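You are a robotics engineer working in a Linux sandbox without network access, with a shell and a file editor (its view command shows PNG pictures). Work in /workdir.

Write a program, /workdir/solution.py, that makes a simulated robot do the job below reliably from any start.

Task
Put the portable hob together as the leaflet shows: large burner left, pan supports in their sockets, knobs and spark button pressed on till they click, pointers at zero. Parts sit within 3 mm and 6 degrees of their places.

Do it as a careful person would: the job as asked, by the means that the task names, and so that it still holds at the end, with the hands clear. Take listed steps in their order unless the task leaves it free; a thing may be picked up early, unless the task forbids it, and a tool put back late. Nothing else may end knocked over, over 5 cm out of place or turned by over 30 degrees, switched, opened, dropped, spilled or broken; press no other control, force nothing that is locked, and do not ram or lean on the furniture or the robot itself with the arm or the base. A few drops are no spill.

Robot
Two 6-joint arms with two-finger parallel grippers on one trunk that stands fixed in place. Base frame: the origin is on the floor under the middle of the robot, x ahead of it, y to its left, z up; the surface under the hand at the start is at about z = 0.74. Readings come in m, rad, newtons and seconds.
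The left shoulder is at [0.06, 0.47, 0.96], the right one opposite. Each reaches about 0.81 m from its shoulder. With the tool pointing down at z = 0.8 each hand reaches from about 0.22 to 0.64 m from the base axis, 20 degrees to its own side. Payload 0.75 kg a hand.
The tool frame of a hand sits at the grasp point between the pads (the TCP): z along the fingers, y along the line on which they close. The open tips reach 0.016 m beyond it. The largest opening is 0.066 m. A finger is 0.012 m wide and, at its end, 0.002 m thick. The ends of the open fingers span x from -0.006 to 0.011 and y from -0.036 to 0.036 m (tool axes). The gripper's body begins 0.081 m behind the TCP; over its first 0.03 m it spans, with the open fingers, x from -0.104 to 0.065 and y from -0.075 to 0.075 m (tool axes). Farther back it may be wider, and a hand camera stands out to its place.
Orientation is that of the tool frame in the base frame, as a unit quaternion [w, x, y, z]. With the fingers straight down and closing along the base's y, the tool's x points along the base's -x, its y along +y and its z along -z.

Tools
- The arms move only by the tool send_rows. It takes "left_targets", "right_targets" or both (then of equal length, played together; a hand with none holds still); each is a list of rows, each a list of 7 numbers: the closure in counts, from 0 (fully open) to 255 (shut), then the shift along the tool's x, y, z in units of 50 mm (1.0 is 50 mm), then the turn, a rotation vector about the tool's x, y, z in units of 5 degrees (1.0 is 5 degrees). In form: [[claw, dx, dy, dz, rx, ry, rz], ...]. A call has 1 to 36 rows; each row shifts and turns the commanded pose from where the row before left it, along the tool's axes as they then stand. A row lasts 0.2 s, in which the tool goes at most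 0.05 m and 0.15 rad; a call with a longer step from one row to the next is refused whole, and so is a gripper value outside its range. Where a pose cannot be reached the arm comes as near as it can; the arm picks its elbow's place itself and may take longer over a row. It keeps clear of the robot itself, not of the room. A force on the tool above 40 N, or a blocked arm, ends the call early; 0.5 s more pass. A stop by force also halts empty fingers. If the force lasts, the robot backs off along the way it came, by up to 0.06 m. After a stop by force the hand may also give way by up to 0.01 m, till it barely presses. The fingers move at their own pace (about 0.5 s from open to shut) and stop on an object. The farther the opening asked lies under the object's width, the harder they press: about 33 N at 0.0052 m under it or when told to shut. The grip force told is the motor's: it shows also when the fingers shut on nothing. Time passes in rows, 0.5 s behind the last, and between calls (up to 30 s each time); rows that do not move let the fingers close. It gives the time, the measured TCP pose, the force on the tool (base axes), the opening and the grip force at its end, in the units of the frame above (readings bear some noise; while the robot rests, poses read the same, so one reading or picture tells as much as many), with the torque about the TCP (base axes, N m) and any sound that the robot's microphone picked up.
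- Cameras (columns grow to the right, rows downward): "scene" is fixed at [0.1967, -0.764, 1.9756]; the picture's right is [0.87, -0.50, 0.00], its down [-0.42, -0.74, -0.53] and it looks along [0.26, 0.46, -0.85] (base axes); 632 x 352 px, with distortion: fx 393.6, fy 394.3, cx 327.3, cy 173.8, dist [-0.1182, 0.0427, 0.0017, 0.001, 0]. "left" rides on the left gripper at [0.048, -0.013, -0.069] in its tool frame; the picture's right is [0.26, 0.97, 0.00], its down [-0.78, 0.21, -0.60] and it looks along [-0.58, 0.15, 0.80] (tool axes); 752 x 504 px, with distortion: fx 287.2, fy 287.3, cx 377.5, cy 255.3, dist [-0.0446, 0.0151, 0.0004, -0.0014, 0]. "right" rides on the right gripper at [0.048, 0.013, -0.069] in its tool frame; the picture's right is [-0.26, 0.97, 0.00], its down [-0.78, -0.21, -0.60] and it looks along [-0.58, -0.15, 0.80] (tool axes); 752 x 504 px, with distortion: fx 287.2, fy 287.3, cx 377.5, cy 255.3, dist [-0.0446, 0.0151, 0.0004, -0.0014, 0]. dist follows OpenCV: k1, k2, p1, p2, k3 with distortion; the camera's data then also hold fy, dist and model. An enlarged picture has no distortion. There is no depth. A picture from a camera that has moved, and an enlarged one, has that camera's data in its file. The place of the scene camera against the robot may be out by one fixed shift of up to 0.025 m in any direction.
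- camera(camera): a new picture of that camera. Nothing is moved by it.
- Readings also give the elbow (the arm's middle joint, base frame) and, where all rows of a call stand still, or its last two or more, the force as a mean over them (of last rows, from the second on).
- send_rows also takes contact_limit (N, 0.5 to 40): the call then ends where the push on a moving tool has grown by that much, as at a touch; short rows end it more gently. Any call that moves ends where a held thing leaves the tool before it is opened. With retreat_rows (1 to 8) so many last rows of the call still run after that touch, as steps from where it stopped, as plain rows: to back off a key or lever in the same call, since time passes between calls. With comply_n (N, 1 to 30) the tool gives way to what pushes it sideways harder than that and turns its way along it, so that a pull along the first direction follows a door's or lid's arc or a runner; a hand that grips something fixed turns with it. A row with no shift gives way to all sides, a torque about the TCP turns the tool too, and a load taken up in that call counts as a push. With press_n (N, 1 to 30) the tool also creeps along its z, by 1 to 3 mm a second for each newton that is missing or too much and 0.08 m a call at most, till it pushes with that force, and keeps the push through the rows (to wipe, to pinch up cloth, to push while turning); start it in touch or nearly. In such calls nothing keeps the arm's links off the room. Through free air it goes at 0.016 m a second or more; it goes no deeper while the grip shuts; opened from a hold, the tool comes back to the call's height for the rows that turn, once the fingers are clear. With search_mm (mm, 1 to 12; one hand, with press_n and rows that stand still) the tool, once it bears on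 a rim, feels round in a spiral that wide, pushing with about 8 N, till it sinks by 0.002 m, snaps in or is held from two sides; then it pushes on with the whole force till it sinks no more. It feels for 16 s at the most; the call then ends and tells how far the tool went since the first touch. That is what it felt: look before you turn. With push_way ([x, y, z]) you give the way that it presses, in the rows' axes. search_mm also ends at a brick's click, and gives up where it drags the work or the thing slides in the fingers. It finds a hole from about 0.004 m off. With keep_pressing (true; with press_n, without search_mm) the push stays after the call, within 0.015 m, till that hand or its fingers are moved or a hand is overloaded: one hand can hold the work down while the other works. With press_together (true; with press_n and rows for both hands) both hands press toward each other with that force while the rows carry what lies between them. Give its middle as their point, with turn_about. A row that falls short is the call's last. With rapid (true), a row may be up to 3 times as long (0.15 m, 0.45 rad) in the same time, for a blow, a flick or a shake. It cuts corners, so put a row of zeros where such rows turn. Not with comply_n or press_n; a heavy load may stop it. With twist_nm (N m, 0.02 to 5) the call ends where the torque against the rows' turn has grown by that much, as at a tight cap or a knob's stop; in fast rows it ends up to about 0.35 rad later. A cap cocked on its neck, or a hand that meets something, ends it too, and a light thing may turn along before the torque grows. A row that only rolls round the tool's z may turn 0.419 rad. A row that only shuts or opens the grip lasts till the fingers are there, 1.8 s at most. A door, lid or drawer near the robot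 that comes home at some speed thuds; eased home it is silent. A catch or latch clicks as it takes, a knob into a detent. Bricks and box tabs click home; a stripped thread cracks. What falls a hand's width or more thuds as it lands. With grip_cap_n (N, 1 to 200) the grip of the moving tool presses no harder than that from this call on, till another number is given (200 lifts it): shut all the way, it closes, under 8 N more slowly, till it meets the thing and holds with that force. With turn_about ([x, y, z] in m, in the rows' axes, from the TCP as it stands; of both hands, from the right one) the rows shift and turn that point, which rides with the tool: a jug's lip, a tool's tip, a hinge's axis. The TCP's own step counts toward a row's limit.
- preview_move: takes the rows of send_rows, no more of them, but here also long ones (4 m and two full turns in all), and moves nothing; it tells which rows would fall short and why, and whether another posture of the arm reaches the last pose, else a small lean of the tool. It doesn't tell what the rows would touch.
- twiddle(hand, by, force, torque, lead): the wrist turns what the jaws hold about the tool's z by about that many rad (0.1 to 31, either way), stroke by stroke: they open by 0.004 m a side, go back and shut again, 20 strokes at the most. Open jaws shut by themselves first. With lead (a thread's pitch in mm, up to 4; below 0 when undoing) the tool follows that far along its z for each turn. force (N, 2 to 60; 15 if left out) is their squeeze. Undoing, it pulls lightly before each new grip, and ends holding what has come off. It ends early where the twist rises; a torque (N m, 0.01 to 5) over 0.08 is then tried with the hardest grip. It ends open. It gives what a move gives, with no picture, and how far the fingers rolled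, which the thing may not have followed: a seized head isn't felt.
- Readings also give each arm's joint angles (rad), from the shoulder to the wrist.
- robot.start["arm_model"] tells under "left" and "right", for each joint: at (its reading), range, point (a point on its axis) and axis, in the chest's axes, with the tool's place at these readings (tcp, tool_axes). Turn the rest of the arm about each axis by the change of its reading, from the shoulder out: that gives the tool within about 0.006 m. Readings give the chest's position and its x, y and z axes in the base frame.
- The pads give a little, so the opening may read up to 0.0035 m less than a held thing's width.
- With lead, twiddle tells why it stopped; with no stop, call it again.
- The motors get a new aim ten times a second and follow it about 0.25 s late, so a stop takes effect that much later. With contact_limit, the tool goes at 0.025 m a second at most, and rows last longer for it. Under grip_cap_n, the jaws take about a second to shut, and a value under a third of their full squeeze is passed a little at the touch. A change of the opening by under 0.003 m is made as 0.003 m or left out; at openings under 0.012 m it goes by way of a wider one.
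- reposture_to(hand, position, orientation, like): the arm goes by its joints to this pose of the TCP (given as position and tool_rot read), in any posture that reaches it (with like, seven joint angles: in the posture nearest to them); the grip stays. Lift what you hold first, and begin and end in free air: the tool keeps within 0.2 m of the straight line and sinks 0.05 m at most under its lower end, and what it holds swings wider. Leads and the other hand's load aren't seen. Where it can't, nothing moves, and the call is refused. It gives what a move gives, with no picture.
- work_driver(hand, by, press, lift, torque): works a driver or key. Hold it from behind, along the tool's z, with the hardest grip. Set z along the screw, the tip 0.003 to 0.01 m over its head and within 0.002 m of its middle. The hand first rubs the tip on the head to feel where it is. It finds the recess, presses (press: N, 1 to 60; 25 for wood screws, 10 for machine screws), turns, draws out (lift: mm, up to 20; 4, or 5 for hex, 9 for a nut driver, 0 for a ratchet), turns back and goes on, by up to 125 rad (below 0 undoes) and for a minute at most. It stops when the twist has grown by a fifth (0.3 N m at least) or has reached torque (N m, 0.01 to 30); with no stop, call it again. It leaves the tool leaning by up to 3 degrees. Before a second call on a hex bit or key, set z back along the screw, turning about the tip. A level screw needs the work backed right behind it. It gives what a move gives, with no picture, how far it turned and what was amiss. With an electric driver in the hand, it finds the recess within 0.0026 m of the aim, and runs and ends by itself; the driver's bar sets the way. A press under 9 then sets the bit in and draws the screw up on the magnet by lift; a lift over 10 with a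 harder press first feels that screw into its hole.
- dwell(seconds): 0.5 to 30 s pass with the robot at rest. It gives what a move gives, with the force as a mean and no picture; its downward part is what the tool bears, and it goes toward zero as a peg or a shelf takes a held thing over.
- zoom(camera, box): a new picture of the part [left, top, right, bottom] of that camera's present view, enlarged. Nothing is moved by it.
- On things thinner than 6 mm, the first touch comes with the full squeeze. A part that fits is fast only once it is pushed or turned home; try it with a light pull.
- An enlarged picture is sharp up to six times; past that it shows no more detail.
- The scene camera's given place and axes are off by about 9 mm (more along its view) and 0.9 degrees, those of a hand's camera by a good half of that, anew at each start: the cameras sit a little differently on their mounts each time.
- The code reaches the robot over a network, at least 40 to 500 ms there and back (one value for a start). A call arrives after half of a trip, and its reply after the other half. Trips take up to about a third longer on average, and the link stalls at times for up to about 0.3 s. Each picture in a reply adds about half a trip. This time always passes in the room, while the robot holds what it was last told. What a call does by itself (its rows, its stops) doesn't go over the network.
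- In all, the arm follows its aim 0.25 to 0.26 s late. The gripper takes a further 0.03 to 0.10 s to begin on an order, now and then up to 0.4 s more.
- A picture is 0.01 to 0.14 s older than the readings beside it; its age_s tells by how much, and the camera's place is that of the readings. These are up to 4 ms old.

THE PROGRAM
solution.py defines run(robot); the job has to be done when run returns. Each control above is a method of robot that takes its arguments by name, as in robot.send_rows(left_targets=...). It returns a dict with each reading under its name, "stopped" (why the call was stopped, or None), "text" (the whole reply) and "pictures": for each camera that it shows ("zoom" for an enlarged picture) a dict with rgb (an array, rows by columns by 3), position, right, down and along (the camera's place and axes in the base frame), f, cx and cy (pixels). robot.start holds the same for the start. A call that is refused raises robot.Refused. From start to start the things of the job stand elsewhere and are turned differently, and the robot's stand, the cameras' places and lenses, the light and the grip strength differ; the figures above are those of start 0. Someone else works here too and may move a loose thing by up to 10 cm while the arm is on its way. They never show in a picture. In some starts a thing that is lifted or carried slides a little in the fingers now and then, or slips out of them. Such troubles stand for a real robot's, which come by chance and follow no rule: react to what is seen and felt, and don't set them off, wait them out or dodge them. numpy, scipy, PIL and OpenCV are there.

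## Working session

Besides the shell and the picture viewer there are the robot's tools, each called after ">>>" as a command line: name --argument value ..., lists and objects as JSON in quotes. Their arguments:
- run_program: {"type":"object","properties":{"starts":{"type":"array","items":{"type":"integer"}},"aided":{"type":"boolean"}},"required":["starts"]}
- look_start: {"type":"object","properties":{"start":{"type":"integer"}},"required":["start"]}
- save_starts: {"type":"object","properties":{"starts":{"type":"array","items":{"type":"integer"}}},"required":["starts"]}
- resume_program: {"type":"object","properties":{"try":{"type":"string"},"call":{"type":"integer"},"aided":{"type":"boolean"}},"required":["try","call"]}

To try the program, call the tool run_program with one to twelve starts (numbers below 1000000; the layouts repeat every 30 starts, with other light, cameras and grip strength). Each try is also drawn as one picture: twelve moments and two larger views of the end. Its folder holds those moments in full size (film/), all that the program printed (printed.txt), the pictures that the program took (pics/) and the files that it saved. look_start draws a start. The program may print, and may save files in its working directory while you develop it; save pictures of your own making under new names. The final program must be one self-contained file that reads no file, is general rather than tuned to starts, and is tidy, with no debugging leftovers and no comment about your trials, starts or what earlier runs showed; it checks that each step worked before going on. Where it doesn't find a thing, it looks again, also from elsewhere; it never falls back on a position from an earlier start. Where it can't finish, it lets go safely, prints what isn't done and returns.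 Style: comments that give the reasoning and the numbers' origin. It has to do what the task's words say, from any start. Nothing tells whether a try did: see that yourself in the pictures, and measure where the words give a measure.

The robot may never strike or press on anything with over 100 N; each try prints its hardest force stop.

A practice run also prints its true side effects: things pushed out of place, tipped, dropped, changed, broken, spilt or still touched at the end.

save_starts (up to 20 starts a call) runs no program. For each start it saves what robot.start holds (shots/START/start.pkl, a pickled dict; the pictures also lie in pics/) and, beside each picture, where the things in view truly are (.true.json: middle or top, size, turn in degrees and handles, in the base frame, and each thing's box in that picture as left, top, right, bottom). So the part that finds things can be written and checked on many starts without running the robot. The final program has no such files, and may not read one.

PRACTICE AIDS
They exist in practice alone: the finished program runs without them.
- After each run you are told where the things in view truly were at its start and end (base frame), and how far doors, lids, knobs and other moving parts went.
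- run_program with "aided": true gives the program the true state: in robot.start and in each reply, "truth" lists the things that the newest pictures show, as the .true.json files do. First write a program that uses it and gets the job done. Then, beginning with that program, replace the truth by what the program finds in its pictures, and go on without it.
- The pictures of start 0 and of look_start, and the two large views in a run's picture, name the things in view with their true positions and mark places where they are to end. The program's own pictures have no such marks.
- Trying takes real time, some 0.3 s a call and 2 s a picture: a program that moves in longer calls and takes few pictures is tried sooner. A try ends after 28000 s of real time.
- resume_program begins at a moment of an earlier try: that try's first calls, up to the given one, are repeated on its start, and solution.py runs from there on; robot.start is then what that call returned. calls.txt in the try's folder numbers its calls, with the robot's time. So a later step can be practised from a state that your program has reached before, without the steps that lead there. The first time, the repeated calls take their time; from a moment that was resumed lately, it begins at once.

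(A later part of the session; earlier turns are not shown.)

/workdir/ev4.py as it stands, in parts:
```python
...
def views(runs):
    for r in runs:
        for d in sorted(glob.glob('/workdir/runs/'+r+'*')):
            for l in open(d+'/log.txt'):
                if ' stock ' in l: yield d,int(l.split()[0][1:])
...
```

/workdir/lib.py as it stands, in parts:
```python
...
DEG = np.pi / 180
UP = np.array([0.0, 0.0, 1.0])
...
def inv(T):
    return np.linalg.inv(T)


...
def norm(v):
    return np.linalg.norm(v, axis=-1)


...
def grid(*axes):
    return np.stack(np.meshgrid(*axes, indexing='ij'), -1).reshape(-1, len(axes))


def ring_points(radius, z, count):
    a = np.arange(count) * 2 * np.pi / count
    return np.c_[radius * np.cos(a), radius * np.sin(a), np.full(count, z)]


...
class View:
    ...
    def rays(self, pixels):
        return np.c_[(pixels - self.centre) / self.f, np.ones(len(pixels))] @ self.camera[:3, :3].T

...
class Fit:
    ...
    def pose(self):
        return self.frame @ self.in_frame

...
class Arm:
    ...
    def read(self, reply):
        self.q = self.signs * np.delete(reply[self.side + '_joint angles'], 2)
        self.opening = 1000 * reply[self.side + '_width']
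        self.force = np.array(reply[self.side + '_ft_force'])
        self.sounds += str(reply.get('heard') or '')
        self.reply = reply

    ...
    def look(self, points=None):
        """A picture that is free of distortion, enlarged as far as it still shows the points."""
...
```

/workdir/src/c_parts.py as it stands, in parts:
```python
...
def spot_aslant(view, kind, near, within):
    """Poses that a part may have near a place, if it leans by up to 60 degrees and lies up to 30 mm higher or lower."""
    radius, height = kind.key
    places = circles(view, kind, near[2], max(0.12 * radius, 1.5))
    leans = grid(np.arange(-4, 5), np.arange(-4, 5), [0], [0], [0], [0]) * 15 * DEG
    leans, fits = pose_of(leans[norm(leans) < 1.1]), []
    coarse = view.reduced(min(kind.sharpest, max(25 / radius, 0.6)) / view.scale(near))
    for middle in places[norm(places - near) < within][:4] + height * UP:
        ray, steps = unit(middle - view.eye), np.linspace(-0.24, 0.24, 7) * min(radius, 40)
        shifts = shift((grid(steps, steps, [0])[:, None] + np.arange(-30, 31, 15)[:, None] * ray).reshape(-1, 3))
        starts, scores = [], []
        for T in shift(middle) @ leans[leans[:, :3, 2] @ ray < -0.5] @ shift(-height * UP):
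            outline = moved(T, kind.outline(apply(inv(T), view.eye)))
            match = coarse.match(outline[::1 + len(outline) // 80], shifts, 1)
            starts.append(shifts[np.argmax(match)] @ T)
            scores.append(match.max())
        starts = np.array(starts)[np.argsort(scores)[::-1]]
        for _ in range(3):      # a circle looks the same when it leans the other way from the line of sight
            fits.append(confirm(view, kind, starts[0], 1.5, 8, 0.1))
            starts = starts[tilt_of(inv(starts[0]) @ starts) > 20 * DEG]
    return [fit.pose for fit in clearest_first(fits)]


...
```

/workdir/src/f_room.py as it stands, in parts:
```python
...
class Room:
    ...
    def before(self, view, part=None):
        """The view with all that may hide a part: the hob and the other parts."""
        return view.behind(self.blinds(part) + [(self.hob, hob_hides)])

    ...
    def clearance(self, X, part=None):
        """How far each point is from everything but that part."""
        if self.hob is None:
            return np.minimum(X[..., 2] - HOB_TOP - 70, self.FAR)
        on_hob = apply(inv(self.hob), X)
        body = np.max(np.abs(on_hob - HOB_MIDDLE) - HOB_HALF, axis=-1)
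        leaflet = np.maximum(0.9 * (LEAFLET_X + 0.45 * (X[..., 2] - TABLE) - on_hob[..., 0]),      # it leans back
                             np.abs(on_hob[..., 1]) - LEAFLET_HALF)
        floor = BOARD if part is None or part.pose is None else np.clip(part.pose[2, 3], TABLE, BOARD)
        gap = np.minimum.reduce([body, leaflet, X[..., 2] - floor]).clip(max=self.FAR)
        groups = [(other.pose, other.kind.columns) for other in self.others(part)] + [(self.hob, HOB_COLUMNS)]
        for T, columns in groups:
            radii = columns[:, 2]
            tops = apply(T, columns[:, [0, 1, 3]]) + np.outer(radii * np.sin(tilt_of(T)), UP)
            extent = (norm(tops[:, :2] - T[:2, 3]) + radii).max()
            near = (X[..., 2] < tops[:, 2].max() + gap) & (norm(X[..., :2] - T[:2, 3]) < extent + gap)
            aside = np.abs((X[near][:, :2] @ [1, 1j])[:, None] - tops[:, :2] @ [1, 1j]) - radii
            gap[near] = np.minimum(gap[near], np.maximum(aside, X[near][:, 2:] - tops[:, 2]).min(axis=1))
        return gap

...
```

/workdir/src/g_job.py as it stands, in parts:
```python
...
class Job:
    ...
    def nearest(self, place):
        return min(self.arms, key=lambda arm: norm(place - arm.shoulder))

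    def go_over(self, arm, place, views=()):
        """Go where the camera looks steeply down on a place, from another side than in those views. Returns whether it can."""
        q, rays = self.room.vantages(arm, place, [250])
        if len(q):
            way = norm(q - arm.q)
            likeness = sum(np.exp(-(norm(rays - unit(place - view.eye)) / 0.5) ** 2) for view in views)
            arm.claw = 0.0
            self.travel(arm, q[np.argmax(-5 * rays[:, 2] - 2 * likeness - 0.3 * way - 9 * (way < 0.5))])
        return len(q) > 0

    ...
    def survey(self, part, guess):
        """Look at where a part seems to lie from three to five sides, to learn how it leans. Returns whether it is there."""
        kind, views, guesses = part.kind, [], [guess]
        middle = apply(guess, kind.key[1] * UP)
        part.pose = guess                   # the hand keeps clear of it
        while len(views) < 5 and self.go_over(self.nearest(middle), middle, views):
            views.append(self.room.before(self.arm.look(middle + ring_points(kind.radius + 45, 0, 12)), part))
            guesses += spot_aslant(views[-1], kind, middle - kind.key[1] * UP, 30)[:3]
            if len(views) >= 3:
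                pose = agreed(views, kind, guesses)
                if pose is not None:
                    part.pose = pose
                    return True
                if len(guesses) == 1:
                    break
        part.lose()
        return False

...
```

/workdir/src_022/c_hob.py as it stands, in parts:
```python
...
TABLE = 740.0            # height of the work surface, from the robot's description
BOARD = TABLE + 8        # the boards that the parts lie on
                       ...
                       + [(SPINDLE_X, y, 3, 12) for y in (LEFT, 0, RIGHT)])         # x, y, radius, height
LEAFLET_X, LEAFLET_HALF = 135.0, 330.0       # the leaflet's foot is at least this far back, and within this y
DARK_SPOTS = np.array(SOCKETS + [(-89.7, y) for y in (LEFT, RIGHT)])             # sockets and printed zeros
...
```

View /workdir/v/m.png

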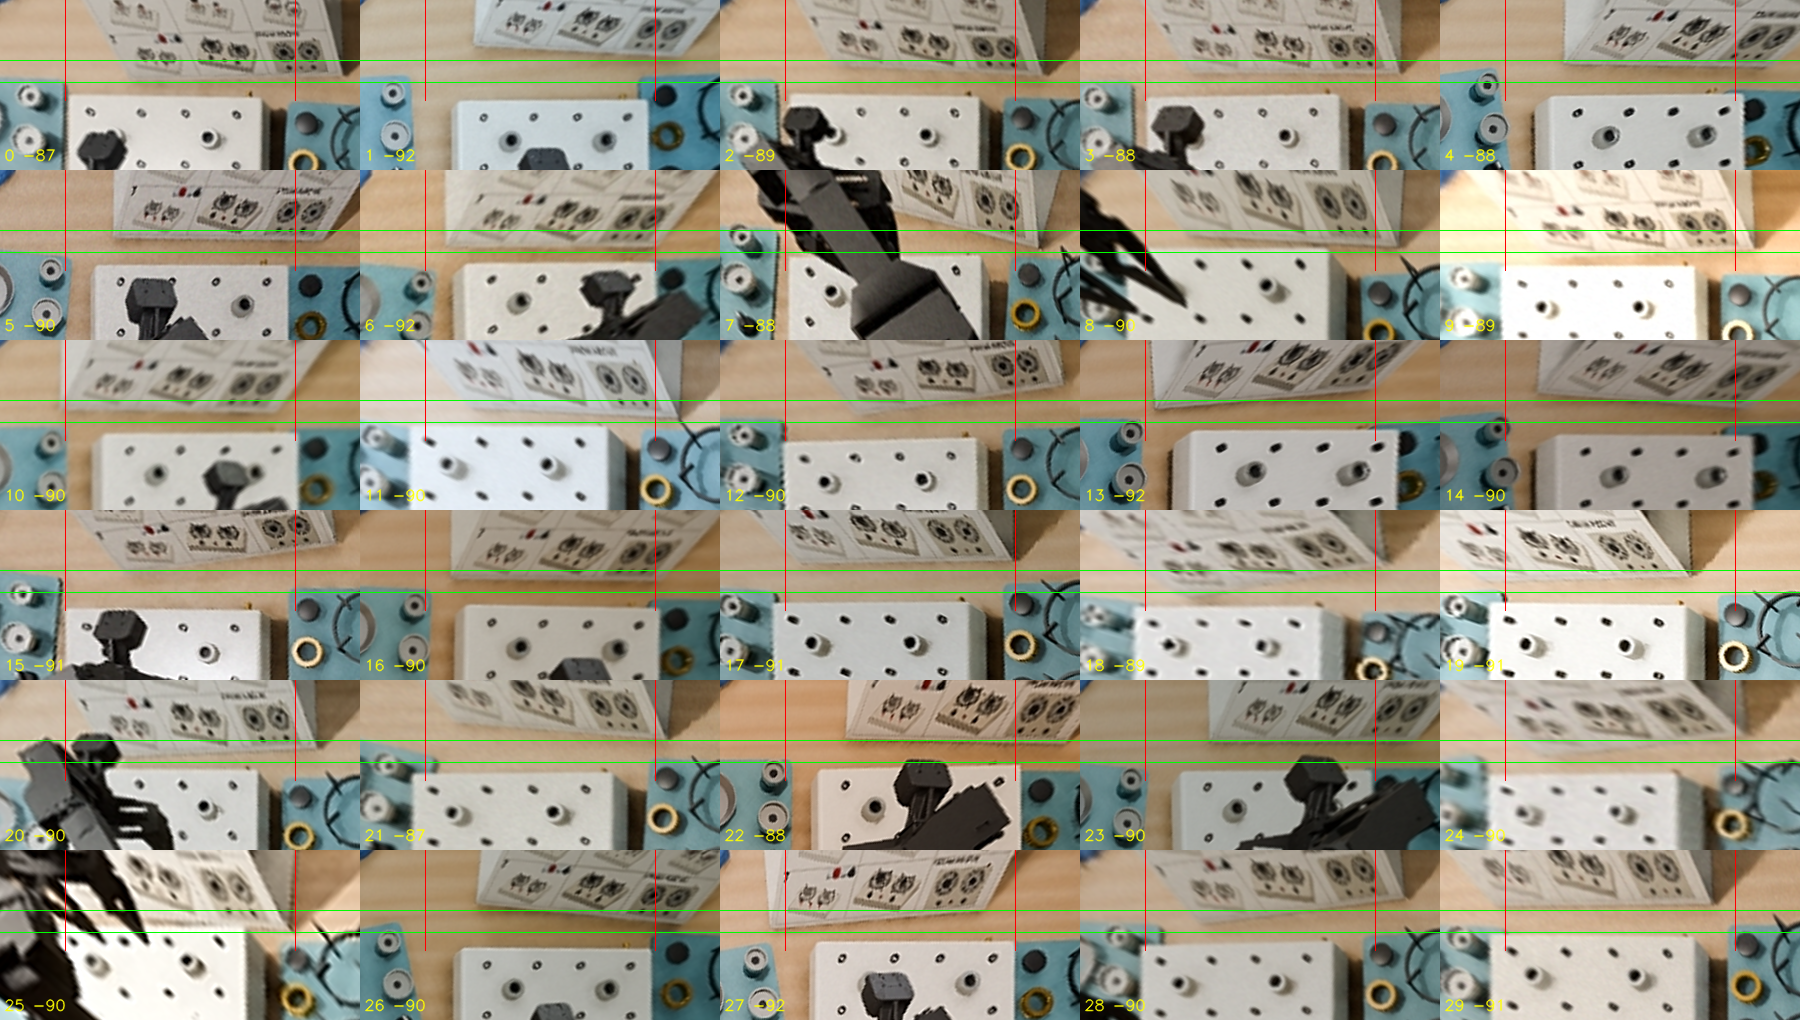

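```bash
cd /workdir && python - <<'E'
def sub(f,a,b):
    s=open(f).read(); assert s.count(a)==1,(f,a,s.count(a)); open(f,'w').write(s.replace(a,b))
P='src/c_parts.py'; J='src/g_job.py'; R='src/f_room.py'; H='src/c_hob.py'
sub(H,"LEAFLET_X, LEAFLET_HALF = 135.0, 330.0       # the leaflet's foot is at least this far back, and within this y",
"LEAFLET_X, LEAFLET_Y, LEAFLET_HALF = 135.0, -35.0, 295.0       # room for the leaflet behind it: front, middle, half width")
sub(R,'''        leaflet = np.maximum(0.9 * (LEAFLET_X + 0.45 * (X[..., 2] - TABLE) - on_hob[..., 0]),      # it leans back
                             np.abs(on_hob[..., 1]) - LEAFLET_HALF)
        floor = BOARD if part is None or part.pose is None else np.clip(part.pose[2, 3], TABLE, BOARD)
''','''        floor, back = BOARD, LEAFLET_X
        if part is not None and part.pose is not None:       # where a part lies, neither a board nor the leaflet is
            floor = np.clip(part.pose[2, 3], TABLE, BOARD)
            back = max(back, (inv(self.hob) @ part.pose)[0, 3] + min(part.kind.radius, 30))
        leaflet = np.maximum(0.9 * (back + 0.45 * (X[..., 2] - TABLE) - on_hob[..., 0]),      # it leans back
                             np.abs(on_hob[..., 1] - LEAFLET_Y) - LEAFLET_HALF)
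''')
sub(P,"grid(np.arange(-4, 5), np.arange(-4, 5), [0], [0], [0], [0]) * 15 * DEG","grid(np.arange(-5, 6), np.arange(-5, 6), [0], [0], [0], [0]) * 15 * DEG")
sub(P,"norm(leans) < 1.1]","norm(leans) < 1.4]")
sub(P,"leans by up to 60 degrees","leans by up to 80 degrees")
sub(J,'''    def go_over(self, arm, place, views=()):
        """Go where the camera looks steeply down on a place, from another side than in those views. Returns whether it can."""
''','''    def go_over(self, arm, place, views=(), axis=UP):
        """Go where the camera looks down on a place, about along an axis but unlike those views. Returns whether it can."""
''')
sub(J,"-5 * rays[:, 2] - 2 * likeness","-5 * rays @ axis - 2 * likeness")
sub(J,'''        while len(views) < 5 and self.go_over(self.nearest(middle), middle, views):
            views.append(self.room.before(self.arm.look(middle + ring_points(kind.radius + 45, 0, 12)), part))
            guesses += spot_aslant(views[-1], kind, middle - kind.key[1] * UP, 30)[:3]
''','''        while len(views) < 5 and self.go_over(self.nearest(middle), middle, views, guesses[0][:3, 2]):
            views.append(self.room.before(self.arm.look(middle + ring_points(kind.radius + 45, 0, 12)), part))
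            guesses = spot_aslant(views[-1], kind, middle - kind.key[1] * UP, 30)[:3] + guesses
''')
E
python build.py xall.py; cat world.py; python ev8.py 019 020 021 023_start3 023_start4 | cut -c1-170
```

```text
"""setup(start) -> (true arms, room with true poses) from the saved starts"""
from lib import *
import pickle,json,glob,types
np.set_printoptions(precision=2,suppress=True,linewidth=220)
def truth(s):
    things=[]
    for f in sorted(glob.glob(f'/workdir/shots/{s}/pics/*.true.json')):
        for t in json.load(open(f))['things']:
            if not any(u['name']==t['name'] and u['centre']==t['centre'] for u in things): things.append(t)
    return things
def setup(s):
    robot=types.SimpleNamespace(start=pickle.load(open(f'/workdir/shots/{s}/start.pkl','rb')))
    arms=[Arm(robot,'right'),Arm(robot,'left')]; room=Room(); T=truth(s)
    h=[t for t in T if t['name']=='portable hob'][0]
    room.hob=shift(h['centre'][0]*1e3,h['centre'][1]*1e3,HOB_TOP)@turn(2,(h['yaw']+90)*DEG)@shift(26,0,0)
    for p in room.parts:
        name=p.name.replace('left ','').replace('right ','').replace('knob','hob knob')
        t=[t for t in T if t['name']==name][0]; T.remove(t)
        p.pose=shift(t['centre'][0]*1e3,t['centre'][1]*1e3,t['foot_top_z'][0]*1e3)@turn(2,(t['yaw']+90+45*('support' in name))*DEG)
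    return arms,room
9_start14 n51-52 drip liner [465 276] by [ 3 -2  2] yaw -4.0 tilt 2 | during ['right drip liner']
9_start16 n92-93 drip liner [624 294] by [5 1 3] yaw 4.0 tilt 4 | during ['left drip liner']
9_start16 n178-179 large flame ring [ 567 -358] by [ 3 -1  0] yaw -1.0 tilt 0 | during ['large flame ring']
9_start17 n54-55 drip liner [467 316] by [4 0 1] yaw 3.0 tilt 2 | during ['right drip liner']
9_start17 n96-97 drip liner [627 304] by [3 0 1] yaw 3.0 tilt 2 | during ['left drip liner']
9_start17 n250-252 small burner cap [ 663 -361] by [ 7 -5 -1] yaw -10.0 tilt 0 | during ['small burner cap']
0_start18 n168-169 pan support [ 612 -482] by [ 6 29  0] yaw 2.0 tilt 0 | during ['large flame ring']
0_start18 n176-177 pan support [ 618 -452] by [-4 -1  1] yaw 0.0 tilt 3 | during ['large flame ring']
0_start18 n177-178 large flame ring [ 568 -359] by [-9 -4  1] yaw 0.0 tilt 1 | during ['large flame ring']
0_start18 n177-178 pan support [ 614 -453] by [-5 -5 -3] yaw 2.0 tilt 0 | during ['large flame ring']
0_start18 n238-239 pan support [ 609 -460] by [-2 -3  0] yaw -1.0 tilt 0 | during ['small burner cap']
0_start20 n49-50 drip liner [605 267] by [4 0 2] yaw 3.0 tilt 3 | during ['right drip liner']
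0_start21 n47-48 drip liner [464 318] by [ 3 -1  1] yaw 2.0 tilt 1 | during ['right drip liner']
0_start29 n93-94 drip liner [620 283] by [4 1 2] yaw 3.0 tilt 2 | during ['left drip liner']
0_start29 n231-233 large burner cap [ 484 -357] by [ 4  2 -1] yaw 2.0 tilt 0 | during ['large burner cap']
1_start30 n175-176 large flame ring [ 567 -358] by [ 3 -1  0] yaw -1.0 tilt 0 | during ['large flame ring']
1_start30 n247-248 pan support [ 612 -482] by [-3 93  0] yaw 0.0 tilt 0 | during ['left pan support']
1_start31 n48-49 drip liner [468 318] by [29 -8  0] yaw 0.0 tilt 0 | during ['right drip liner']
1_start31 n101-102 drip liner [628 319] by [4 0 3] yaw 4.0 tilt 3 | during ['left drip liner']
1_start32 n178-179 large flame ring [ 567 -358] by [-20 -23   0] yaw -3.0 tilt 0 | during ['large flame ring']
1_start33 n91-92 drip liner [632 314] by [3 0 2] yaw 2.0 tilt 2 | during ['left drip liner']
1_start34 n98-99 drip liner [613 304] by [-2 -2  3] yaw -3.0 tilt 3 | during ['left drip liner']
1_start36 n49-50 drip liner [626 282] by [4 0 2] yaw 3.0 tilt 3 | during ['right drip liner']
1_start36 n90-91 drip liner [467 304] by [ 3 -1  2] yaw 3.0 tilt 3 | during ['left drip liner']
1_start37 n97-98 drip liner [638 315] by [3 0 3] yaw 3.0 tilt 4 | during ['left drip liner']
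1_start41 n52-53 drip liner [475 327] by [ 3 -1  2] yaw 2.0 tilt 2 | during ['right drip liner']
1_start42 n57-58 drip liner [484 303] by [ 3 -1  2] yaw 3.0 tilt 3 | during ['right drip liner']
1_start42 n98-99 drip liner [644 297] by [4 0 2] yaw 4.0 tilt 2 | during ['left drip liner']
1_start42 n119-120 small burner head [679 170] by [4 3 7] yaw 8.0 tilt 29 | during ['small burner head']
1_start42 n120-121 small burner head [683 173] by [0 0 0] yaw 0.0 tilt 29 | during ['small burner head']
1_start42 n121-122 small burner head [683 173] by [0 0 0] yaw 0.0 tilt 29 | during ['small burner head']
1_start42 n122-123 small burner head [683 173] by [0 0 0] yaw 0.0 tilt 29 | during ['small burner head']
1_start42 n123-124 small burner head [683 173] by [0 0 0] yaw 0.0 tilt 29 | during ['small burner head']
1_start42 n124-125 small burner head [683 173] by [0 0 0] yaw 0.0 tilt 29 | during ['small burner head']
1_start42 n125-126 small burner head [683 173] by [0 0 0] yaw 0.0 tilt 29 | during ['small burner head']
1_start42 n126-127 small burner head [683 173] by [0 0 0] yaw 0.0 tilt 29 | during ['small burner head']
1_start42 n127-128 small burner head [683 173] by [0 0 0] yaw 0.0 tilt 29 | during ['small burner head']
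1_start42 n128-129 small burner head [683 173] by [0 0 0] yaw 0.0 tilt 29 | during ['small burner head']
1_start42 n129-130 small burner head [683 173] by [0 0 0] yaw 0.0 tilt 29 | during ['small burner head']
1_start42 n130-131 small burner head [683 173] by [0 0 0] yaw 0.0 tilt 29 | during ['small burner head']
1_start42 n131-132 small burner head [683 173] by [0 0 0] yaw 0.0 tilt 29 | during ['small burner head']
1_start42 n132-133 small burner head [683 173] by [0 0 0] yaw 0.0 tilt 29 | during ['small burner head']
1_start42 n133-134 small burner head [683 173] by [0 0 0] yaw 0.0 tilt 29 | during ['small burner head']
1_start42 n134-135 small burner head [683 173] by [0 0 0] yaw 0.0 tilt 29 | during ['small burner head']
1_start42 n135-136 small burner head [683 173] by [0 0 0] yaw 0.0 tilt 29 | during ['small burner head']
1_start42 n136-137 small burner head [683 173] by [0 0 0] yaw 0.0 tilt 29 | during ['small burner head']
1_start42 n137-138 small burner head [683 173] by [0 0 0] yaw 0.0 tilt 29 | during ['small burner head']
1_start42 n138-139 small burner head [683 173] by [0 0 0] yaw 0.0 tilt 29 | during ['small burner head']
1_start42 n139-140 small burner head [683 173] by [0 0 0] yaw 0.0 tilt 29 | during ['small burner head']
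1_start42 n140-141 small burner head [683 173] by [0 0 0] yaw 0.0 tilt 29 | during ['small burner head']
1_start42 n141-142 small burner head [683 173] by [0 0 0] yaw 0.0 tilt 29 | during ['small burner head']
1_start42 n142-143 small burner head [683 173] by [0 0 0] yaw 0.0 tilt 29 | during ['small burner head']
1_start42 n143-144 small burner head [683 173] by [0 0 0] yaw 0.0 tilt 29 | during ['small burner head']
1_start42 n144-145 small burner head [683 173] by [0 0 0] yaw 0.0 tilt 29 | during ['small burner head']
1_start42 n145-146 small burner head [683 173] by [0 0 0] yaw 0.0 tilt 29 | during ['small burner head']
1_start42 n146-147 small burner head [683 173] by [0 0 0] yaw 0.0 tilt 29 | during ['small burner head']
1_start42 n147-148 small burner head [683 173] by [0 0 0] yaw 0.0 tilt 29 | during ['small burner head']
1_start42 n148-149 small burner head [683 173] by [0 0 0] yaw 0.0 tilt 29 | during ['small burner head']
1_start42 n149-150 small burner head [683 173] by [0 0 0] yaw 0.0 tilt 29 | during ['small burner head']
1_start42 n150-151 small burner head [683 173] by [0 0 0] yaw 0.0 tilt 29 | during ['small burner head']
1_start42 n151-152 small burner head [683 173] by [0 0 0] yaw 0.0 tilt 29 | during ['small burner head']
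1_start42 n152-153 small burner head [683 173] by [0 0 0] yaw 0.0 tilt 29 | during ['small burner head']
1_start42 n153-154 small burner head [683 173] by [0 0 0] yaw 0.0 tilt 29 | during ['small burner head']
1_start42 n154-155 small burner head [683 173] by [0 0 0] yaw 0.0 tilt 29 | during ['small burner head']
1_start42 n155-156 small burner head [683 173] by [0 0 0] yaw 0.0 tilt 29 | during ['small burner head']
1_start42 n156-157 small burner head [683 173] by [0 0 0] yaw 0.0 tilt 29 | during ['small burner head']
1_start42 n157-158 small burner head [683 173] by [0 0 0] yaw 0.0 tilt 29 | during ['small burner head']
1_start42 n158-159 small burner head [683 173] by [0 0 0] yaw 0.0 tilt 29 | during ['small burner head']
1_start42 n159-160 small burner head [683 173] by [0 0 0] yaw 0.0 tilt 29 | during ['small burner head']
1_start42 n160-161 small burner head [683 173] by [0 0 0] yaw 0.0 tilt 29 | during ['small burner head']
1_start42 n161-162 small burner head [683 173] by [0 0 0] yaw 0.0 tilt 29 | during ['small burner head']
1_start42 n162-163 small burner head [683 173] by [0 0 0] yaw 0.0 tilt 29 | during ['small burner head']
1_start42 n163-164 small burner head [683 173] by [0 0 0] yaw 0.0 tilt 29 | during ['small burner head']
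1_start42 n164-165 small burner head [683 173] by [0 0 0] yaw 0.0 tilt 29 | during ['small burner head']
1_start42 n165-166 small burner head [683 173] by [0 0 0] yaw 0.0 tilt 29 | during ['small burner head']
1_start42 n166-167 small burner head [683 173] by [0 0 0] yaw 0.0 tilt 29 | during ['small burner head']
1_start42 n167-168 small burner head [683 173] by [0 0 0] yaw 0.0 tilt 29 | during ['small burner head']
1_start42 n168-169 small burner head [683 173] by [0 0 0] yaw 0.0 tilt 29 | during ['small burner head']
1_start42 n169-170 small burner head [683 173] by [0 0 0] yaw 0.0 tilt 29 | during ['small burner head']
1_start42 n170-171 small burner head [683 173] by [0 0 0] yaw 0.0 tilt 29 | during ['small burner head']
1_start42 n171-172 small burner head [683 173] by [0 0 0] yaw 0.0 tilt 29 | during ['small burner head']
1_start42 n172-173 small burner head [683 173] by [0 0 0] yaw 0.0 tilt 29 | during ['small burner head']
1_start42 n173-174 small burner head [683 173] by [0 0 0] yaw 0.0 tilt 29 | during ['small burner head']
1_start42 n174-175 small burner head [683 173] by [0 0 0] yaw 0.0 tilt 29 | during ['small burner head']
1_start42 n175-176 small burner head [683 173] by [0 0 0] yaw 0.0 tilt 29 | during ['small burner head']
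1_start42 n176-177 small burner head [683 173] by [0 0 0] yaw 0.0 tilt 29 | during ['small burner head']
1_start42 n177-178 small burner head [683 173] by [0 0 0] yaw 0.0 tilt 29 | during ['small burner head']
1_start42 n178-179 small burner head [683 173] by [0 0 0] yaw 0.0 tilt 29 | during ['small burner head']
1_start42 n179-180 small burner head [683 173] by [0 0 0] yaw 0.0 tilt 29 | during ['small burner head']
1_start42 n180-181 small burner head [683 173] by [0 0 0] yaw 0.0 tilt 29 | during ['small burner head']
1_start42 n181-182 small burner head [683 173] by [0 0 0] yaw 0.0 tilt 29 | during ['small burner head']
1_start42 n182-183 small burner head [683 173] by [0 0 0] yaw 0.0 tilt 29 | during ['small burner head']
1_start42 n183-184 small burner head [683 173] by [0 0 0] yaw 0.0 tilt 29 | during ['small burner head']
1_start42 n184-185 small burner head [683 173] by [0 0 0] yaw 0.0 tilt 29 | during ['small burner head']
1_start42 n185-186 small burner head [683 173] by [0 0 0] yaw 0.0 tilt 29 | during ['small burner head']
1_start42 n186-187 small burner head [683 173] by [0 0 0] yaw 0.0 tilt 29 | during ['small burner head']
1_start42 n187-188 small burner head [683 173] by [0 0 0] yaw 0.0 tilt 29 | during ['small burner head']
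1_start42 n188-189 small burner head [683 173] by [0 0 0] yaw 0.0 tilt 29 | during ['small burner head']
1_start42 n189-190 small burner head [683 173] by [0 0 0] yaw 0.0 tilt 29 | during ['small burner head']
1_start42 n190-191 small burner head [683 173] by [0 0 0] yaw 0.0 tilt 29 | during ['small burner head']
1_start42 n191-192 small burner head [683 173] by [0 0 0] yaw 0.0 tilt 29 | during ['small burner head']
1_start42 n192-193 small burner head [683 173] by [0 0 0] yaw 0.0 tilt 29 | during ['small burner head']
1_start42 n193-194 small burner head [683 173] by [0 0 0] yaw 0.0 tilt 29 | during ['small burner head']
1_start42 n194-195 small burner head [683 173] by [0 0 0] yaw 0.0 tilt 29 | during ['small burner head']
1_start42 n195-196 small burner head [683 173] by [0 0 0] yaw 0.0 tilt 29 | during ['small burner head']
1_start42 n196-197 small burner head [683 173] by [0 0 0] yaw 0.0 tilt 29 | during ['small burner head']
1_start42 n197-198 small burner head [683 173] by [0 0 0] yaw 0.0 tilt 29 | during ['small burner head']
1_start42 n198-199 small burner head [683 173] by [0 0 0] yaw 0.0 tilt 29 | during ['small burner head']
1_start42 n199-200 small burner head [683 173] by [0 0 0] yaw 0.0 tilt 29 | during ['small burner head']
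1_start42 n200-201 small burner head [683 173] by [0 0 0] yaw 0.0 tilt 29 | during ['small burner head']
1_start42 n201-202 small burner head [683 173] by [0 0 0] yaw 0.0 tilt 29 | during ['small burner head']
1_start42 n202-203 small burner head [683 173] by [0 0 0] yaw 0.0 tilt 29 | during ['small burner head']
1_start42 n203-204 small burner head [683 173] by [0 0 0] yaw 0.0 tilt 29 | during ['small burner head']
1_start42 n204-205 small burner head [683 173] by [0 0 0] yaw 0.0 tilt 29 | during ['small burner head']
1_start42 n205-206 small burner head [683 173] by [0 0 0] yaw 0.0 tilt 29 | during ['small burner head']
1_start42 n206-207 small burner head [683 173] by [0 0 0] yaw 0.0 tilt 29 | during ['small burner head']
1_start42 n207-208 small burner head [683 173] by [0 0 0] yaw 0.0 tilt 29 | during ['small burner head']
1_start42 n208-209 small burner head [683 173] by [0 0 0] yaw 0.0 tilt 29 | during ['small burner head']
1_start42 n209-210 small burner head [683 173] by [0 0 0] yaw 0.0 tilt 29 | during ['small burner head']
1_start42 n210-211 small burner head [683 173] by [0 0 0] yaw 0.0 tilt 29 | during ['small burner head']
1_start42 n211-212 small burner head [683 173] by [0 0 0] yaw 0.0 tilt 29 | during ['small burner head']
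1_start42 n212-213 small burner head [683 173] by [0 0 0] yaw 0.0 tilt 29 | during ['small burner head']
1_start42 n213-214 small burner head [683 173] by [0 0 0] yaw 0.0 tilt 29 | during ['small burner head']
1_start42 n214-215 small burner head [683 173] by [0 0 0] yaw 0.0 tilt 29 | during ['small burner head']
1_start42 n215-216 small burner head [683 173] by [0 0 0] yaw 0.0 tilt 29 | during ['small burner head']
1_start42 n216-217 small burner head [683 173] by [0 0 0] yaw 0.0 tilt 29 | during ['small burner head']
1_start42 n217-218 small burner head [683 173] by [0 0 0] yaw 0.0 tilt 29 | during ['small burner head']
1_start42 n218-219 small burner head [683 173] by [0 0 0] yaw 0.0 tilt 29 | during ['small burner head']
1_start42 n219-220 small burner head [683 173] by [0 0 0] yaw 0.0 tilt 29 | during ['small burner head']
1_start42 n220-221 small burner head [683 173] by [0 0 0] yaw 0.0 tilt 29 | during ['small burner head']
1_start42 n221-222 small burner head [683 173] by [0 0 0] yaw 0.0 tilt 29 | during ['small burner head']
1_start42 n222-223 small burner head [683 173] by [0 0 0] yaw 0.0 tilt 29 | during ['small burner head']
1_start42 n223-224 small burner head [683 173] by [0 0 0] yaw 0.0 tilt 29 | during ['small burner head']
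1_start42 n224-225 small burner head [683 173] by [0 0 0] yaw 0.0 tilt 29 | during ['small burner head']
< truncated lines 155-503 >
...574 small burner head [683 173] by [0 0 0] yaw 0.0 tilt 29 | during ['small burner head']
1_start42 n574-575 small burner head [683 173] by [0 0 0] yaw 0.0 tilt 29 | during ['small burner head']
1_start42 n575-576 small burner head [683 173] by [0 0 0] yaw 0.0 tilt 29 | during ['small burner head']
1_start42 n576-577 small burner head [683 173] by [0 0 0] yaw 0.0 tilt 29 | during ['small burner head']
1_start42 n577-578 small burner head [683 173] by [0 0 0] yaw 0.0 tilt 29 | during ['small burner head']
1_start42 n578-579 small burner head [683 173] by [0 0 0] yaw 0.0 tilt 29 | during ['small burner head']
1_start42 n579-580 small burner head [683 173] by [0 0 0] yaw 0.0 tilt 29 | during ['small burner head']
1_start42 n580-581 small burner head [683 173] by [0 0 0] yaw 0.0 tilt 29 | during ['small burner head']
1_start42 n581-582 small burner head [683 173] by [0 0 0] yaw 0.0 tilt 29 | during ['small burner head']
1_start42 n582-583 small burner head [683 173] by [0 0 0] yaw 0.0 tilt 29 | during ['small burner head']
1_start42 n583-584 small burner head [683 173] by [0 0 0] yaw 0.0 tilt 29 | during ['small burner head']
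1_start42 n584-585 small burner head [683 173] by [0 0 0] yaw 0.0 tilt 29 | during ['small burner head']
1_start42 n585-586 small burner head [683 173] by [0 0 0] yaw 0.0 tilt 29 | during ['small burner head']
1_start42 n586-587 small burner head [683 173] by [0 0 0] yaw 0.0 tilt 29 | during ['small burner head']
1_start42 n587-588 small burner head [683 173] by [0 0 0] yaw 0.0 tilt 29 | during ['small burner head']
1_start42 n588-589 small burner head [683 173] by [0 0 0] yaw 0.0 tilt 29 | during ['small burner head']
1_start42 n589-590 small burner head [683 173] by [0 0 0] yaw 0.0 tilt 29 | during ['small burner head']
1_start42 n590-591 small burner head [683 173] by [0 0 0] yaw 0.0 tilt 29 | during ['small burner head']
1_start42 n591-592 small burner head [683 173] by [0 0 0] yaw 0.0 tilt 29 | during ['small burner head']
1_start42 n592-593 small burner head [683 173] by [0 0 0] yaw 0.0 tilt 29 | during ['small burner head']
1_start42 n593-594 small burner head [683 173] by [0 0 0] yaw 0.0 tilt 29 | during ['small burner head']
1_start42 n594-595 small burner head [683 173] by [0 0 0] yaw 0.0 tilt 29 | during ['small burner head']
1_start42 n595-596 small burner head [683 173] by [0 0 0] yaw 0.0 tilt 29 | during ['small burner head']
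1_start42 n596-597 small burner head [683 173] by [0 0 0] yaw 0.0 tilt 29 | during ['small burner head']
1_start42 n597-598 small burner head [683 173] by [0 0 0] yaw 0.0 tilt 29 | during ['small burner head']
1_start42 n598-599 small burner head [683 173] by [0 0 0] yaw 0.0 tilt 29 | during ['small burner head']
1_start42 n599-600 small burner head [683 173] by [0 0 0] yaw 0.0 tilt 29 | during ['small burner head']
1_start42 n600-601 small burner head [683 173] by [0 0 0] yaw 0.0 tilt 29 | during ['small burner head']
1_start42 n601-602 small burner head [683 173] by [0 0 0] yaw 0.0 tilt 29 | during ['small burner head']
1_start42 n602-603 small burner head [683 173] by [0 0 0] yaw 0.0 tilt 29 | during ['small burner head']
1_start42 n603-604 small burner head [683 173] by [0 0 0] yaw 0.0 tilt 29 | during ['small burner head']
1_start42 n604-605 small burner head [683 173] by [0 0 0] yaw 0.0 tilt 29 | during ['small burner head']
1_start42 n605-606 small burner head [683 173] by [0 0 0] yaw 0.0 tilt 29 | during ['small burner head']
1_start42 n606-607 small burner head [683 173] by [0 0 0] yaw 0.0 tilt 29 | during ['small burner head']
1_start42 n607-608 small burner head [683 173] by [0 0 0] yaw 0.0 tilt 29 | during ['small burner head']
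1_start42 n608-609 small burner head [683 173] by [0 0 0] yaw 0.0 tilt 29 | during ['small burner head']
1_start42 n609-610 small burner head [683 173] by [0 0 0] yaw 0.0 tilt 29 | during ['small burner head']
1_start42 n610-611 small burner head [683 173] by [0 0 0] yaw 0.0 tilt 29 | during ['small burner head']
1_start42 n611-612 small burner head [683 173] by [0 0 0] yaw 0.0 tilt 29 | during ['small burner head']
1_start42 n612-613 small burner head [683 173] by [0 0 0] yaw 0.0 tilt 29 | during ['small burner head']
1_start42 n613-614 small burner head [683 173] by [0 0 0] yaw 0.0 tilt 29 | during ['small burner head']
1_start42 n614-615 small burner head [683 173] by [0 0 0] yaw 0.0 tilt 29 | during ['small burner head']
1_start42 n615-616 small burner head [683 173] by [0 0 0] yaw 0.0 tilt 29 | during ['small burner head']
1_start42 n616-617 small burner head [683 173] by [0 0 0] yaw 0.0 tilt 29 | during ['small burner head']
1_start42 n617-618 small burner head [683 173] by [0 0 0] yaw 0.0 tilt 29 | during ['small burner head']
1_start42 n618-619 small burner head [683 173] by [0 0 0] yaw 0.0 tilt 29 | during ['small burner head']
1_start42 n619-620 small burner head [683 173] by [0 0 0] yaw 0.0 tilt 29 | during ['small burner head']
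1_start42 n620-621 small burner head [683 173] by [0 0 0] yaw 0.0 tilt 29 | during ['small burner head']
1_start42 n621-622 small burner head [683 173] by [0 0 0] yaw 0.0 tilt 29 | during ['small burner head']
1_start42 n622-623 small burner head [683 173] by [0 0 0] yaw 0.0 tilt 29 | during ['small burner head']
1_start42 n623-624 small burner head [683 173] by [0 0 0] yaw 0.0 tilt 29 | during ['small burner head']
1_start42 n624-625 small burner head [683 173] by [0 0 0] yaw 0.0 tilt 29 | during ['small burner head']
1_start42 n625-626 small burner head [683 173] by [0 0 0] yaw 0.0 tilt 29 | during ['small burner head']
1_start42 n626-627 small burner head [683 173] by [0 0 0] yaw 0.0 tilt 29 | during ['small burner head']
1_start42 n627-628 small burner head [683 173] by [0 0 0] yaw 0.0 tilt 29 | during ['small burner head']
1_start42 n628-629 small burner head [683 173] by [0 0 0] yaw 0.0 tilt 29 | during ['small burner head']
1_start42 n629-630 small burner head [683 173] by [0 0 0] yaw 0.0 tilt 29 | during ['small burner head']
1_start42 n630-631 small burner head [683 173] by [0 0 0] yaw 0.0 tilt 29 | during ['small burner head']
1_start42 n631-632 small burner head [683 173] by [0 0 0] yaw 0.0 tilt 29 | during ['small burner head']
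1_start42 n632-633 small burner head [683 173] by [0 0 0] yaw 0.0 tilt 29 | during ['small burner head']
1_start42 n633-634 small burner head [683 173] by [0 0 0] yaw 0.0 tilt 29 | during ['small burner head']
1_start42 n634-635 small burner head [683 173] by [0 0 0] yaw 0.0 tilt 29 | during ['small burner head']
1_start42 n635-636 small burner head [683 173] by [0 0 0] yaw 0.0 tilt 29 | during ['small burner head']
1_start42 n636-637 small burner head [683 173] by [0 0 0] yaw 0.0 tilt 29 | during ['small burner head']
1_start42 n637-638 small burner head [683 173] by [0 0 0] yaw 0.0 tilt 29 | during ['small burner head']
1_start42 n638-639 small burner head [683 173] by [0 0 0] yaw 0.0 tilt 29 | during ['small burner head']
1_start42 n639-640 small burner head [683 173] by [0 0 0] yaw 0.0 tilt 29 | during ['small burner head']
1_start42 n640-641 small burner head [683 173] by [0 0 0] yaw 0.0 tilt 29 | during ['small burner head']
1_start42 n641-642 small burner head [683 173] by [0 0 0] yaw 0.0 tilt 29 | during ['small burner head']
1_start42 n642-643 small burner head [683 173] by [0 0 0] yaw 0.0 tilt 29 | during ['small burner head']
1_start42 n643-644 small burner head [683 173] by [0 0 0] yaw 0.0 tilt 29 | during ['small burner head']
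1_start42 n644-645 small burner head [683 173] by [0 0 0] yaw 0.0 tilt 29 | during ['small burner head']
1_start42 n645-646 small burner head [683 173] by [0 0 0] yaw 0.0 tilt 29 | during ['small burner head']
1_start42 n646-647 small burner head [683 173] by [0 0 0] yaw 0.0 tilt 29 | during ['small burner head']
1_start42 n647-648 small burner head [683 173] by [0 0 0] yaw 0.0 tilt 29 | during ['small burner head']
1_start42 n648-649 small burner head [683 173] by [0 0 0] yaw 0.0 tilt 29 | during ['small burner head']
1_start42 n649-650 small burner head [683 173] by [0 0 0] yaw 0.0 tilt 29 | during ['small burner head']
1_start42 n650-651 small burner head [683 173] by [0 0 0] yaw 0.0 tilt 29 | during ['small burner head']
1_start42 n651-652 small burner head [683 173] by [0 0 0] yaw 0.0 tilt 29 | during ['small burner head']
1_start42 n652-653 small burner head [683 173] by [0 0 0] yaw 0.0 tilt 29 | during ['small burner head']
1_start42 n653-654 small burner head [683 173] by [0 0 0] yaw 0.0 tilt 29 | during ['small burner head']
1_start42 n654-655 small burner head [683 173] by [0 0 0] yaw 0.0 tilt 29 | during ['small burner head']
1_start42 n655-656 small burner head [683 173] by [0 0 0] yaw 0.0 tilt 29 | during ['small burner head']
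1_start42 n656-657 small burner head [683 173] by [0 0 0] yaw 0.0 tilt 29 | during ['small burner head']
1_start42 n657-658 small burner head [683 173] by [0 0 0] yaw 0.0 tilt 29 | during ['small burner head']
1_start42 n658-659 small burner head [683 173] by [0 0 0] yaw 0.0 tilt 29 | during ['small burner head']
1_start42 n659-660 small burner head [683 173] by [0 0 0] yaw 0.0 tilt 29 | during ['small burner head']
1_start42 n660-661 small burner head [683 173] by [0 0 0] yaw 0.0 tilt 29 | during ['small burner head']
1_start42 n661-662 small burner head [683 173] by [0 0 0] yaw 0.0 tilt 29 | during ['small burner head']
1_start42 n662-663 small burner head [683 173] by [0 0 0] yaw 0.0 tilt 29 | during ['small burner head']
1_start42 n663-664 small burner head [683 173] by [0 0 0] yaw 0.0 tilt 29 | during ['small burner head']
1_start42 n664-665 small burner head [683 173] by [0 0 0] yaw 0.0 tilt 29 | during ['small burner head']
1_start42 n665-666 small burner head [683 173] by [0 0 0] yaw 0.0 tilt 29 | during ['small burner head']
1_start42 n666-667 small burner head [683 173] by [0 0 0] yaw 0.0 tilt 29 | during ['small burner head']
1_start42 n667-668 small burner head [683 173] by [0 0 0] yaw 0.0 tilt 29 | during ['small burner head']
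1_start42 n668-669 small burner head [683 173] by [0 0 0] yaw 0.0 tilt 29 | during ['small burner head']
1_start42 n669-670 small burner head [683 173] by [0 0 0] yaw 0.0 tilt 29 | during ['small burner head']
1_start42 n670-671 small burner head [683 173] by [0 0 0] yaw 0.0 tilt 29 | during ['small burner head']
1_start42 n671-672 small burner head [683 173] by [0 0 0] yaw 0.0 tilt 29 | during ['small burner head']
1_start42 n672-673 small burner head [683 173] by [0 0 0] yaw 0.0 tilt 29 | during ['small burner head']
1_start42 n673-674 small burner head [683 173] by [0 0 0] yaw 0.0 tilt 29 | during ['small burner head']
1_start42 n674-675 small burner head [683 173] by [0 0 0] yaw 0.0 tilt 29 | during ['small burner head']
1_start42 n675-676 small burner head [683 173] by [0 0 0] yaw 0.0 tilt 29 | during ['small burner head']
1_start42 n676-677 small burner head [683 173] by [0 0 0] yaw 0.0 tilt 29 | during ['small burner head']
1_start42 n677-678 small burner head [683 173] by [0 0 0] yaw 0.0 tilt 29 | during ['small burner head']
1_start42 n678-679 small burner head [683 173] by [0 0 0] yaw 0.0 tilt 29 | during ['small burner head']
1_start42 n679-680 small burner head [683 173] by [0 0 0] yaw 0.0 tilt 29 | during ['small burner head']
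1_start42 n680-681 small burner head [683 173] by [0 0 0] yaw 0.0 tilt 29 | during ['small burner head']
1_start42 n681-682 small burner head [683 173] by [0 0 0] yaw 0.0 tilt 29 | during ['small burner head']
1_start42 n682-683 small burner head [683 173] by [0 0 0] yaw 0.0 tilt 29 | during ['small burner head']
1_start42 n683-684 small burner head [683 173] by [0 0 0] yaw 0.0 tilt 29 | during ['small burner head']
1_start42 n684-685 small burner head [683 173] by [0 0 0] yaw 0.0 tilt 29 | during ['small burner head']
1_start42 n685-686 small burner head [683 173] by [0 0 0] yaw 0.0 tilt 29 | during ['small burner head']
1_start42 n686-687 small burner head [683 173] by [0 0 0] yaw 0.0 tilt 29 | during ['small burner head']
1_start42 n687-688 small burner head [683 173] by [0 0 0] yaw 0.0 tilt 29 | during ['small burner head']
1_start42 n688-689 small burner head [683 173] by [0 0 0] yaw 0.0 tilt 29 | during ['small burner head']
1_start42 n689-690 small burner head [683 173] by [0 0 0] yaw 0.0 tilt 29 | during ['small burner head']
1_start42 n690-691 small burner head [683 173] by [0 0 0] yaw 0.0 tilt 29 | during ['small burner head']
1_start42 n691-692 small burner head [683 173] by [0 0 0] yaw 0.0 tilt 29 | during ['small burner head']
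1_start42 n692-693 small burner head [683 173] by [0 0 0] yaw 0.0 tilt 29 | during ['small burner head']
1_start42 n693-694 small burner head [683 173] by [0 0 0] yaw 0.0 tilt 29 | during ['small burner head']
1_start42 n694-695 small burner head [683 173] by [0 0 0] yaw 0.0 tilt 29 | during ['small burner head']
1_start42 n695-696 small burner head [683 173] by [0 0 0] yaw 0.0 tilt 29 | during ['small burner head']
1_start42 n696-697 small burner head [683 173] by [0 0 0] yaw 0.0 tilt 29 | during ['small burner head']
1_start42 n697-698 small burner head [683 173] by [0 0 0] yaw 0.0 tilt 29 | during ['small burner head']
1_start42 n698-699 small burner head [683 173] by [0 0 0] yaw 0.0 tilt 29 | during ['small burner head']
1_start42 n699-700 small burner head [683 173] by [0 0 0] yaw 0.0 tilt 29 | during ['small burner head']
1_start42 n700-701 small burner head [683 173] by [0 0 0] yaw 0.0 tilt 29 | during ['small burner head']
1_start42 n701-702 small burner head [683 173] by [0 0 0] yaw 0.0 tilt 29 | during ['small burner head']
1_start42 n702-703 small burner head [683 173] by [0 0 0] yaw 0.0 tilt 29 | during ['small burner head']
1_start42 n703-704 small burner head [683 173] by [0 0 0] yaw 0.0 tilt 29 | during ['small burner head']
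1_start42 n704-705 small burner head [683 173] by [0 0 0] yaw 0.0 tilt 29 | during ['small burner head']
1_start42 n705-706 small burner head [683 173] by [0 0 0] yaw 0.0 tilt 29 | during ['small burner head']
1_start42 n706-707 small burner head [683 173] by [0 0 0] yaw 0.0 tilt 29 | during ['small burner head']
1_start42 n707-708 small burner head [683 173] by [0 0 0] yaw 0.0 tilt 29 | during ['small burner head']
1_start42 n708-709 small burner head [683 173] by [0 0 0] yaw 0.0 tilt 29 | during ['small burner head']
3_start34 n61-63 drip liner [456 278] by [18 38 -2] yaw -3.0 tilt 0 | during ['right drip liner']
3_start34 n123-124 drip liner [613 304] by [-2 -2  2] yaw -4.0 tilt 3 | during ['left drip liner']
3_start34 n267-269 large burner cap [ 479 -358] by [-9 -2 -1] yaw 1.0 tilt 0 | during ['large burner cap']
3_start42 n56-57 drip liner [484 303] by [3 0 2] yaw 2.0 tilt 2 | during ['right drip liner']
3_start42 n93-94 drip liner [644 297] by [-52 -18   0] yaw -1.0 tilt 0 | during ['left drip liner']
3_start42 n250-252 small burner cap [ 649 -359] by [ 2  4 -1] yaw -2.0 tilt 0 | during ['small burner cap']
3_start42 n382-383 spark button [473 214] by [ 3 -1  0] yaw 2.0 tilt 0 | during ['spark button']
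```

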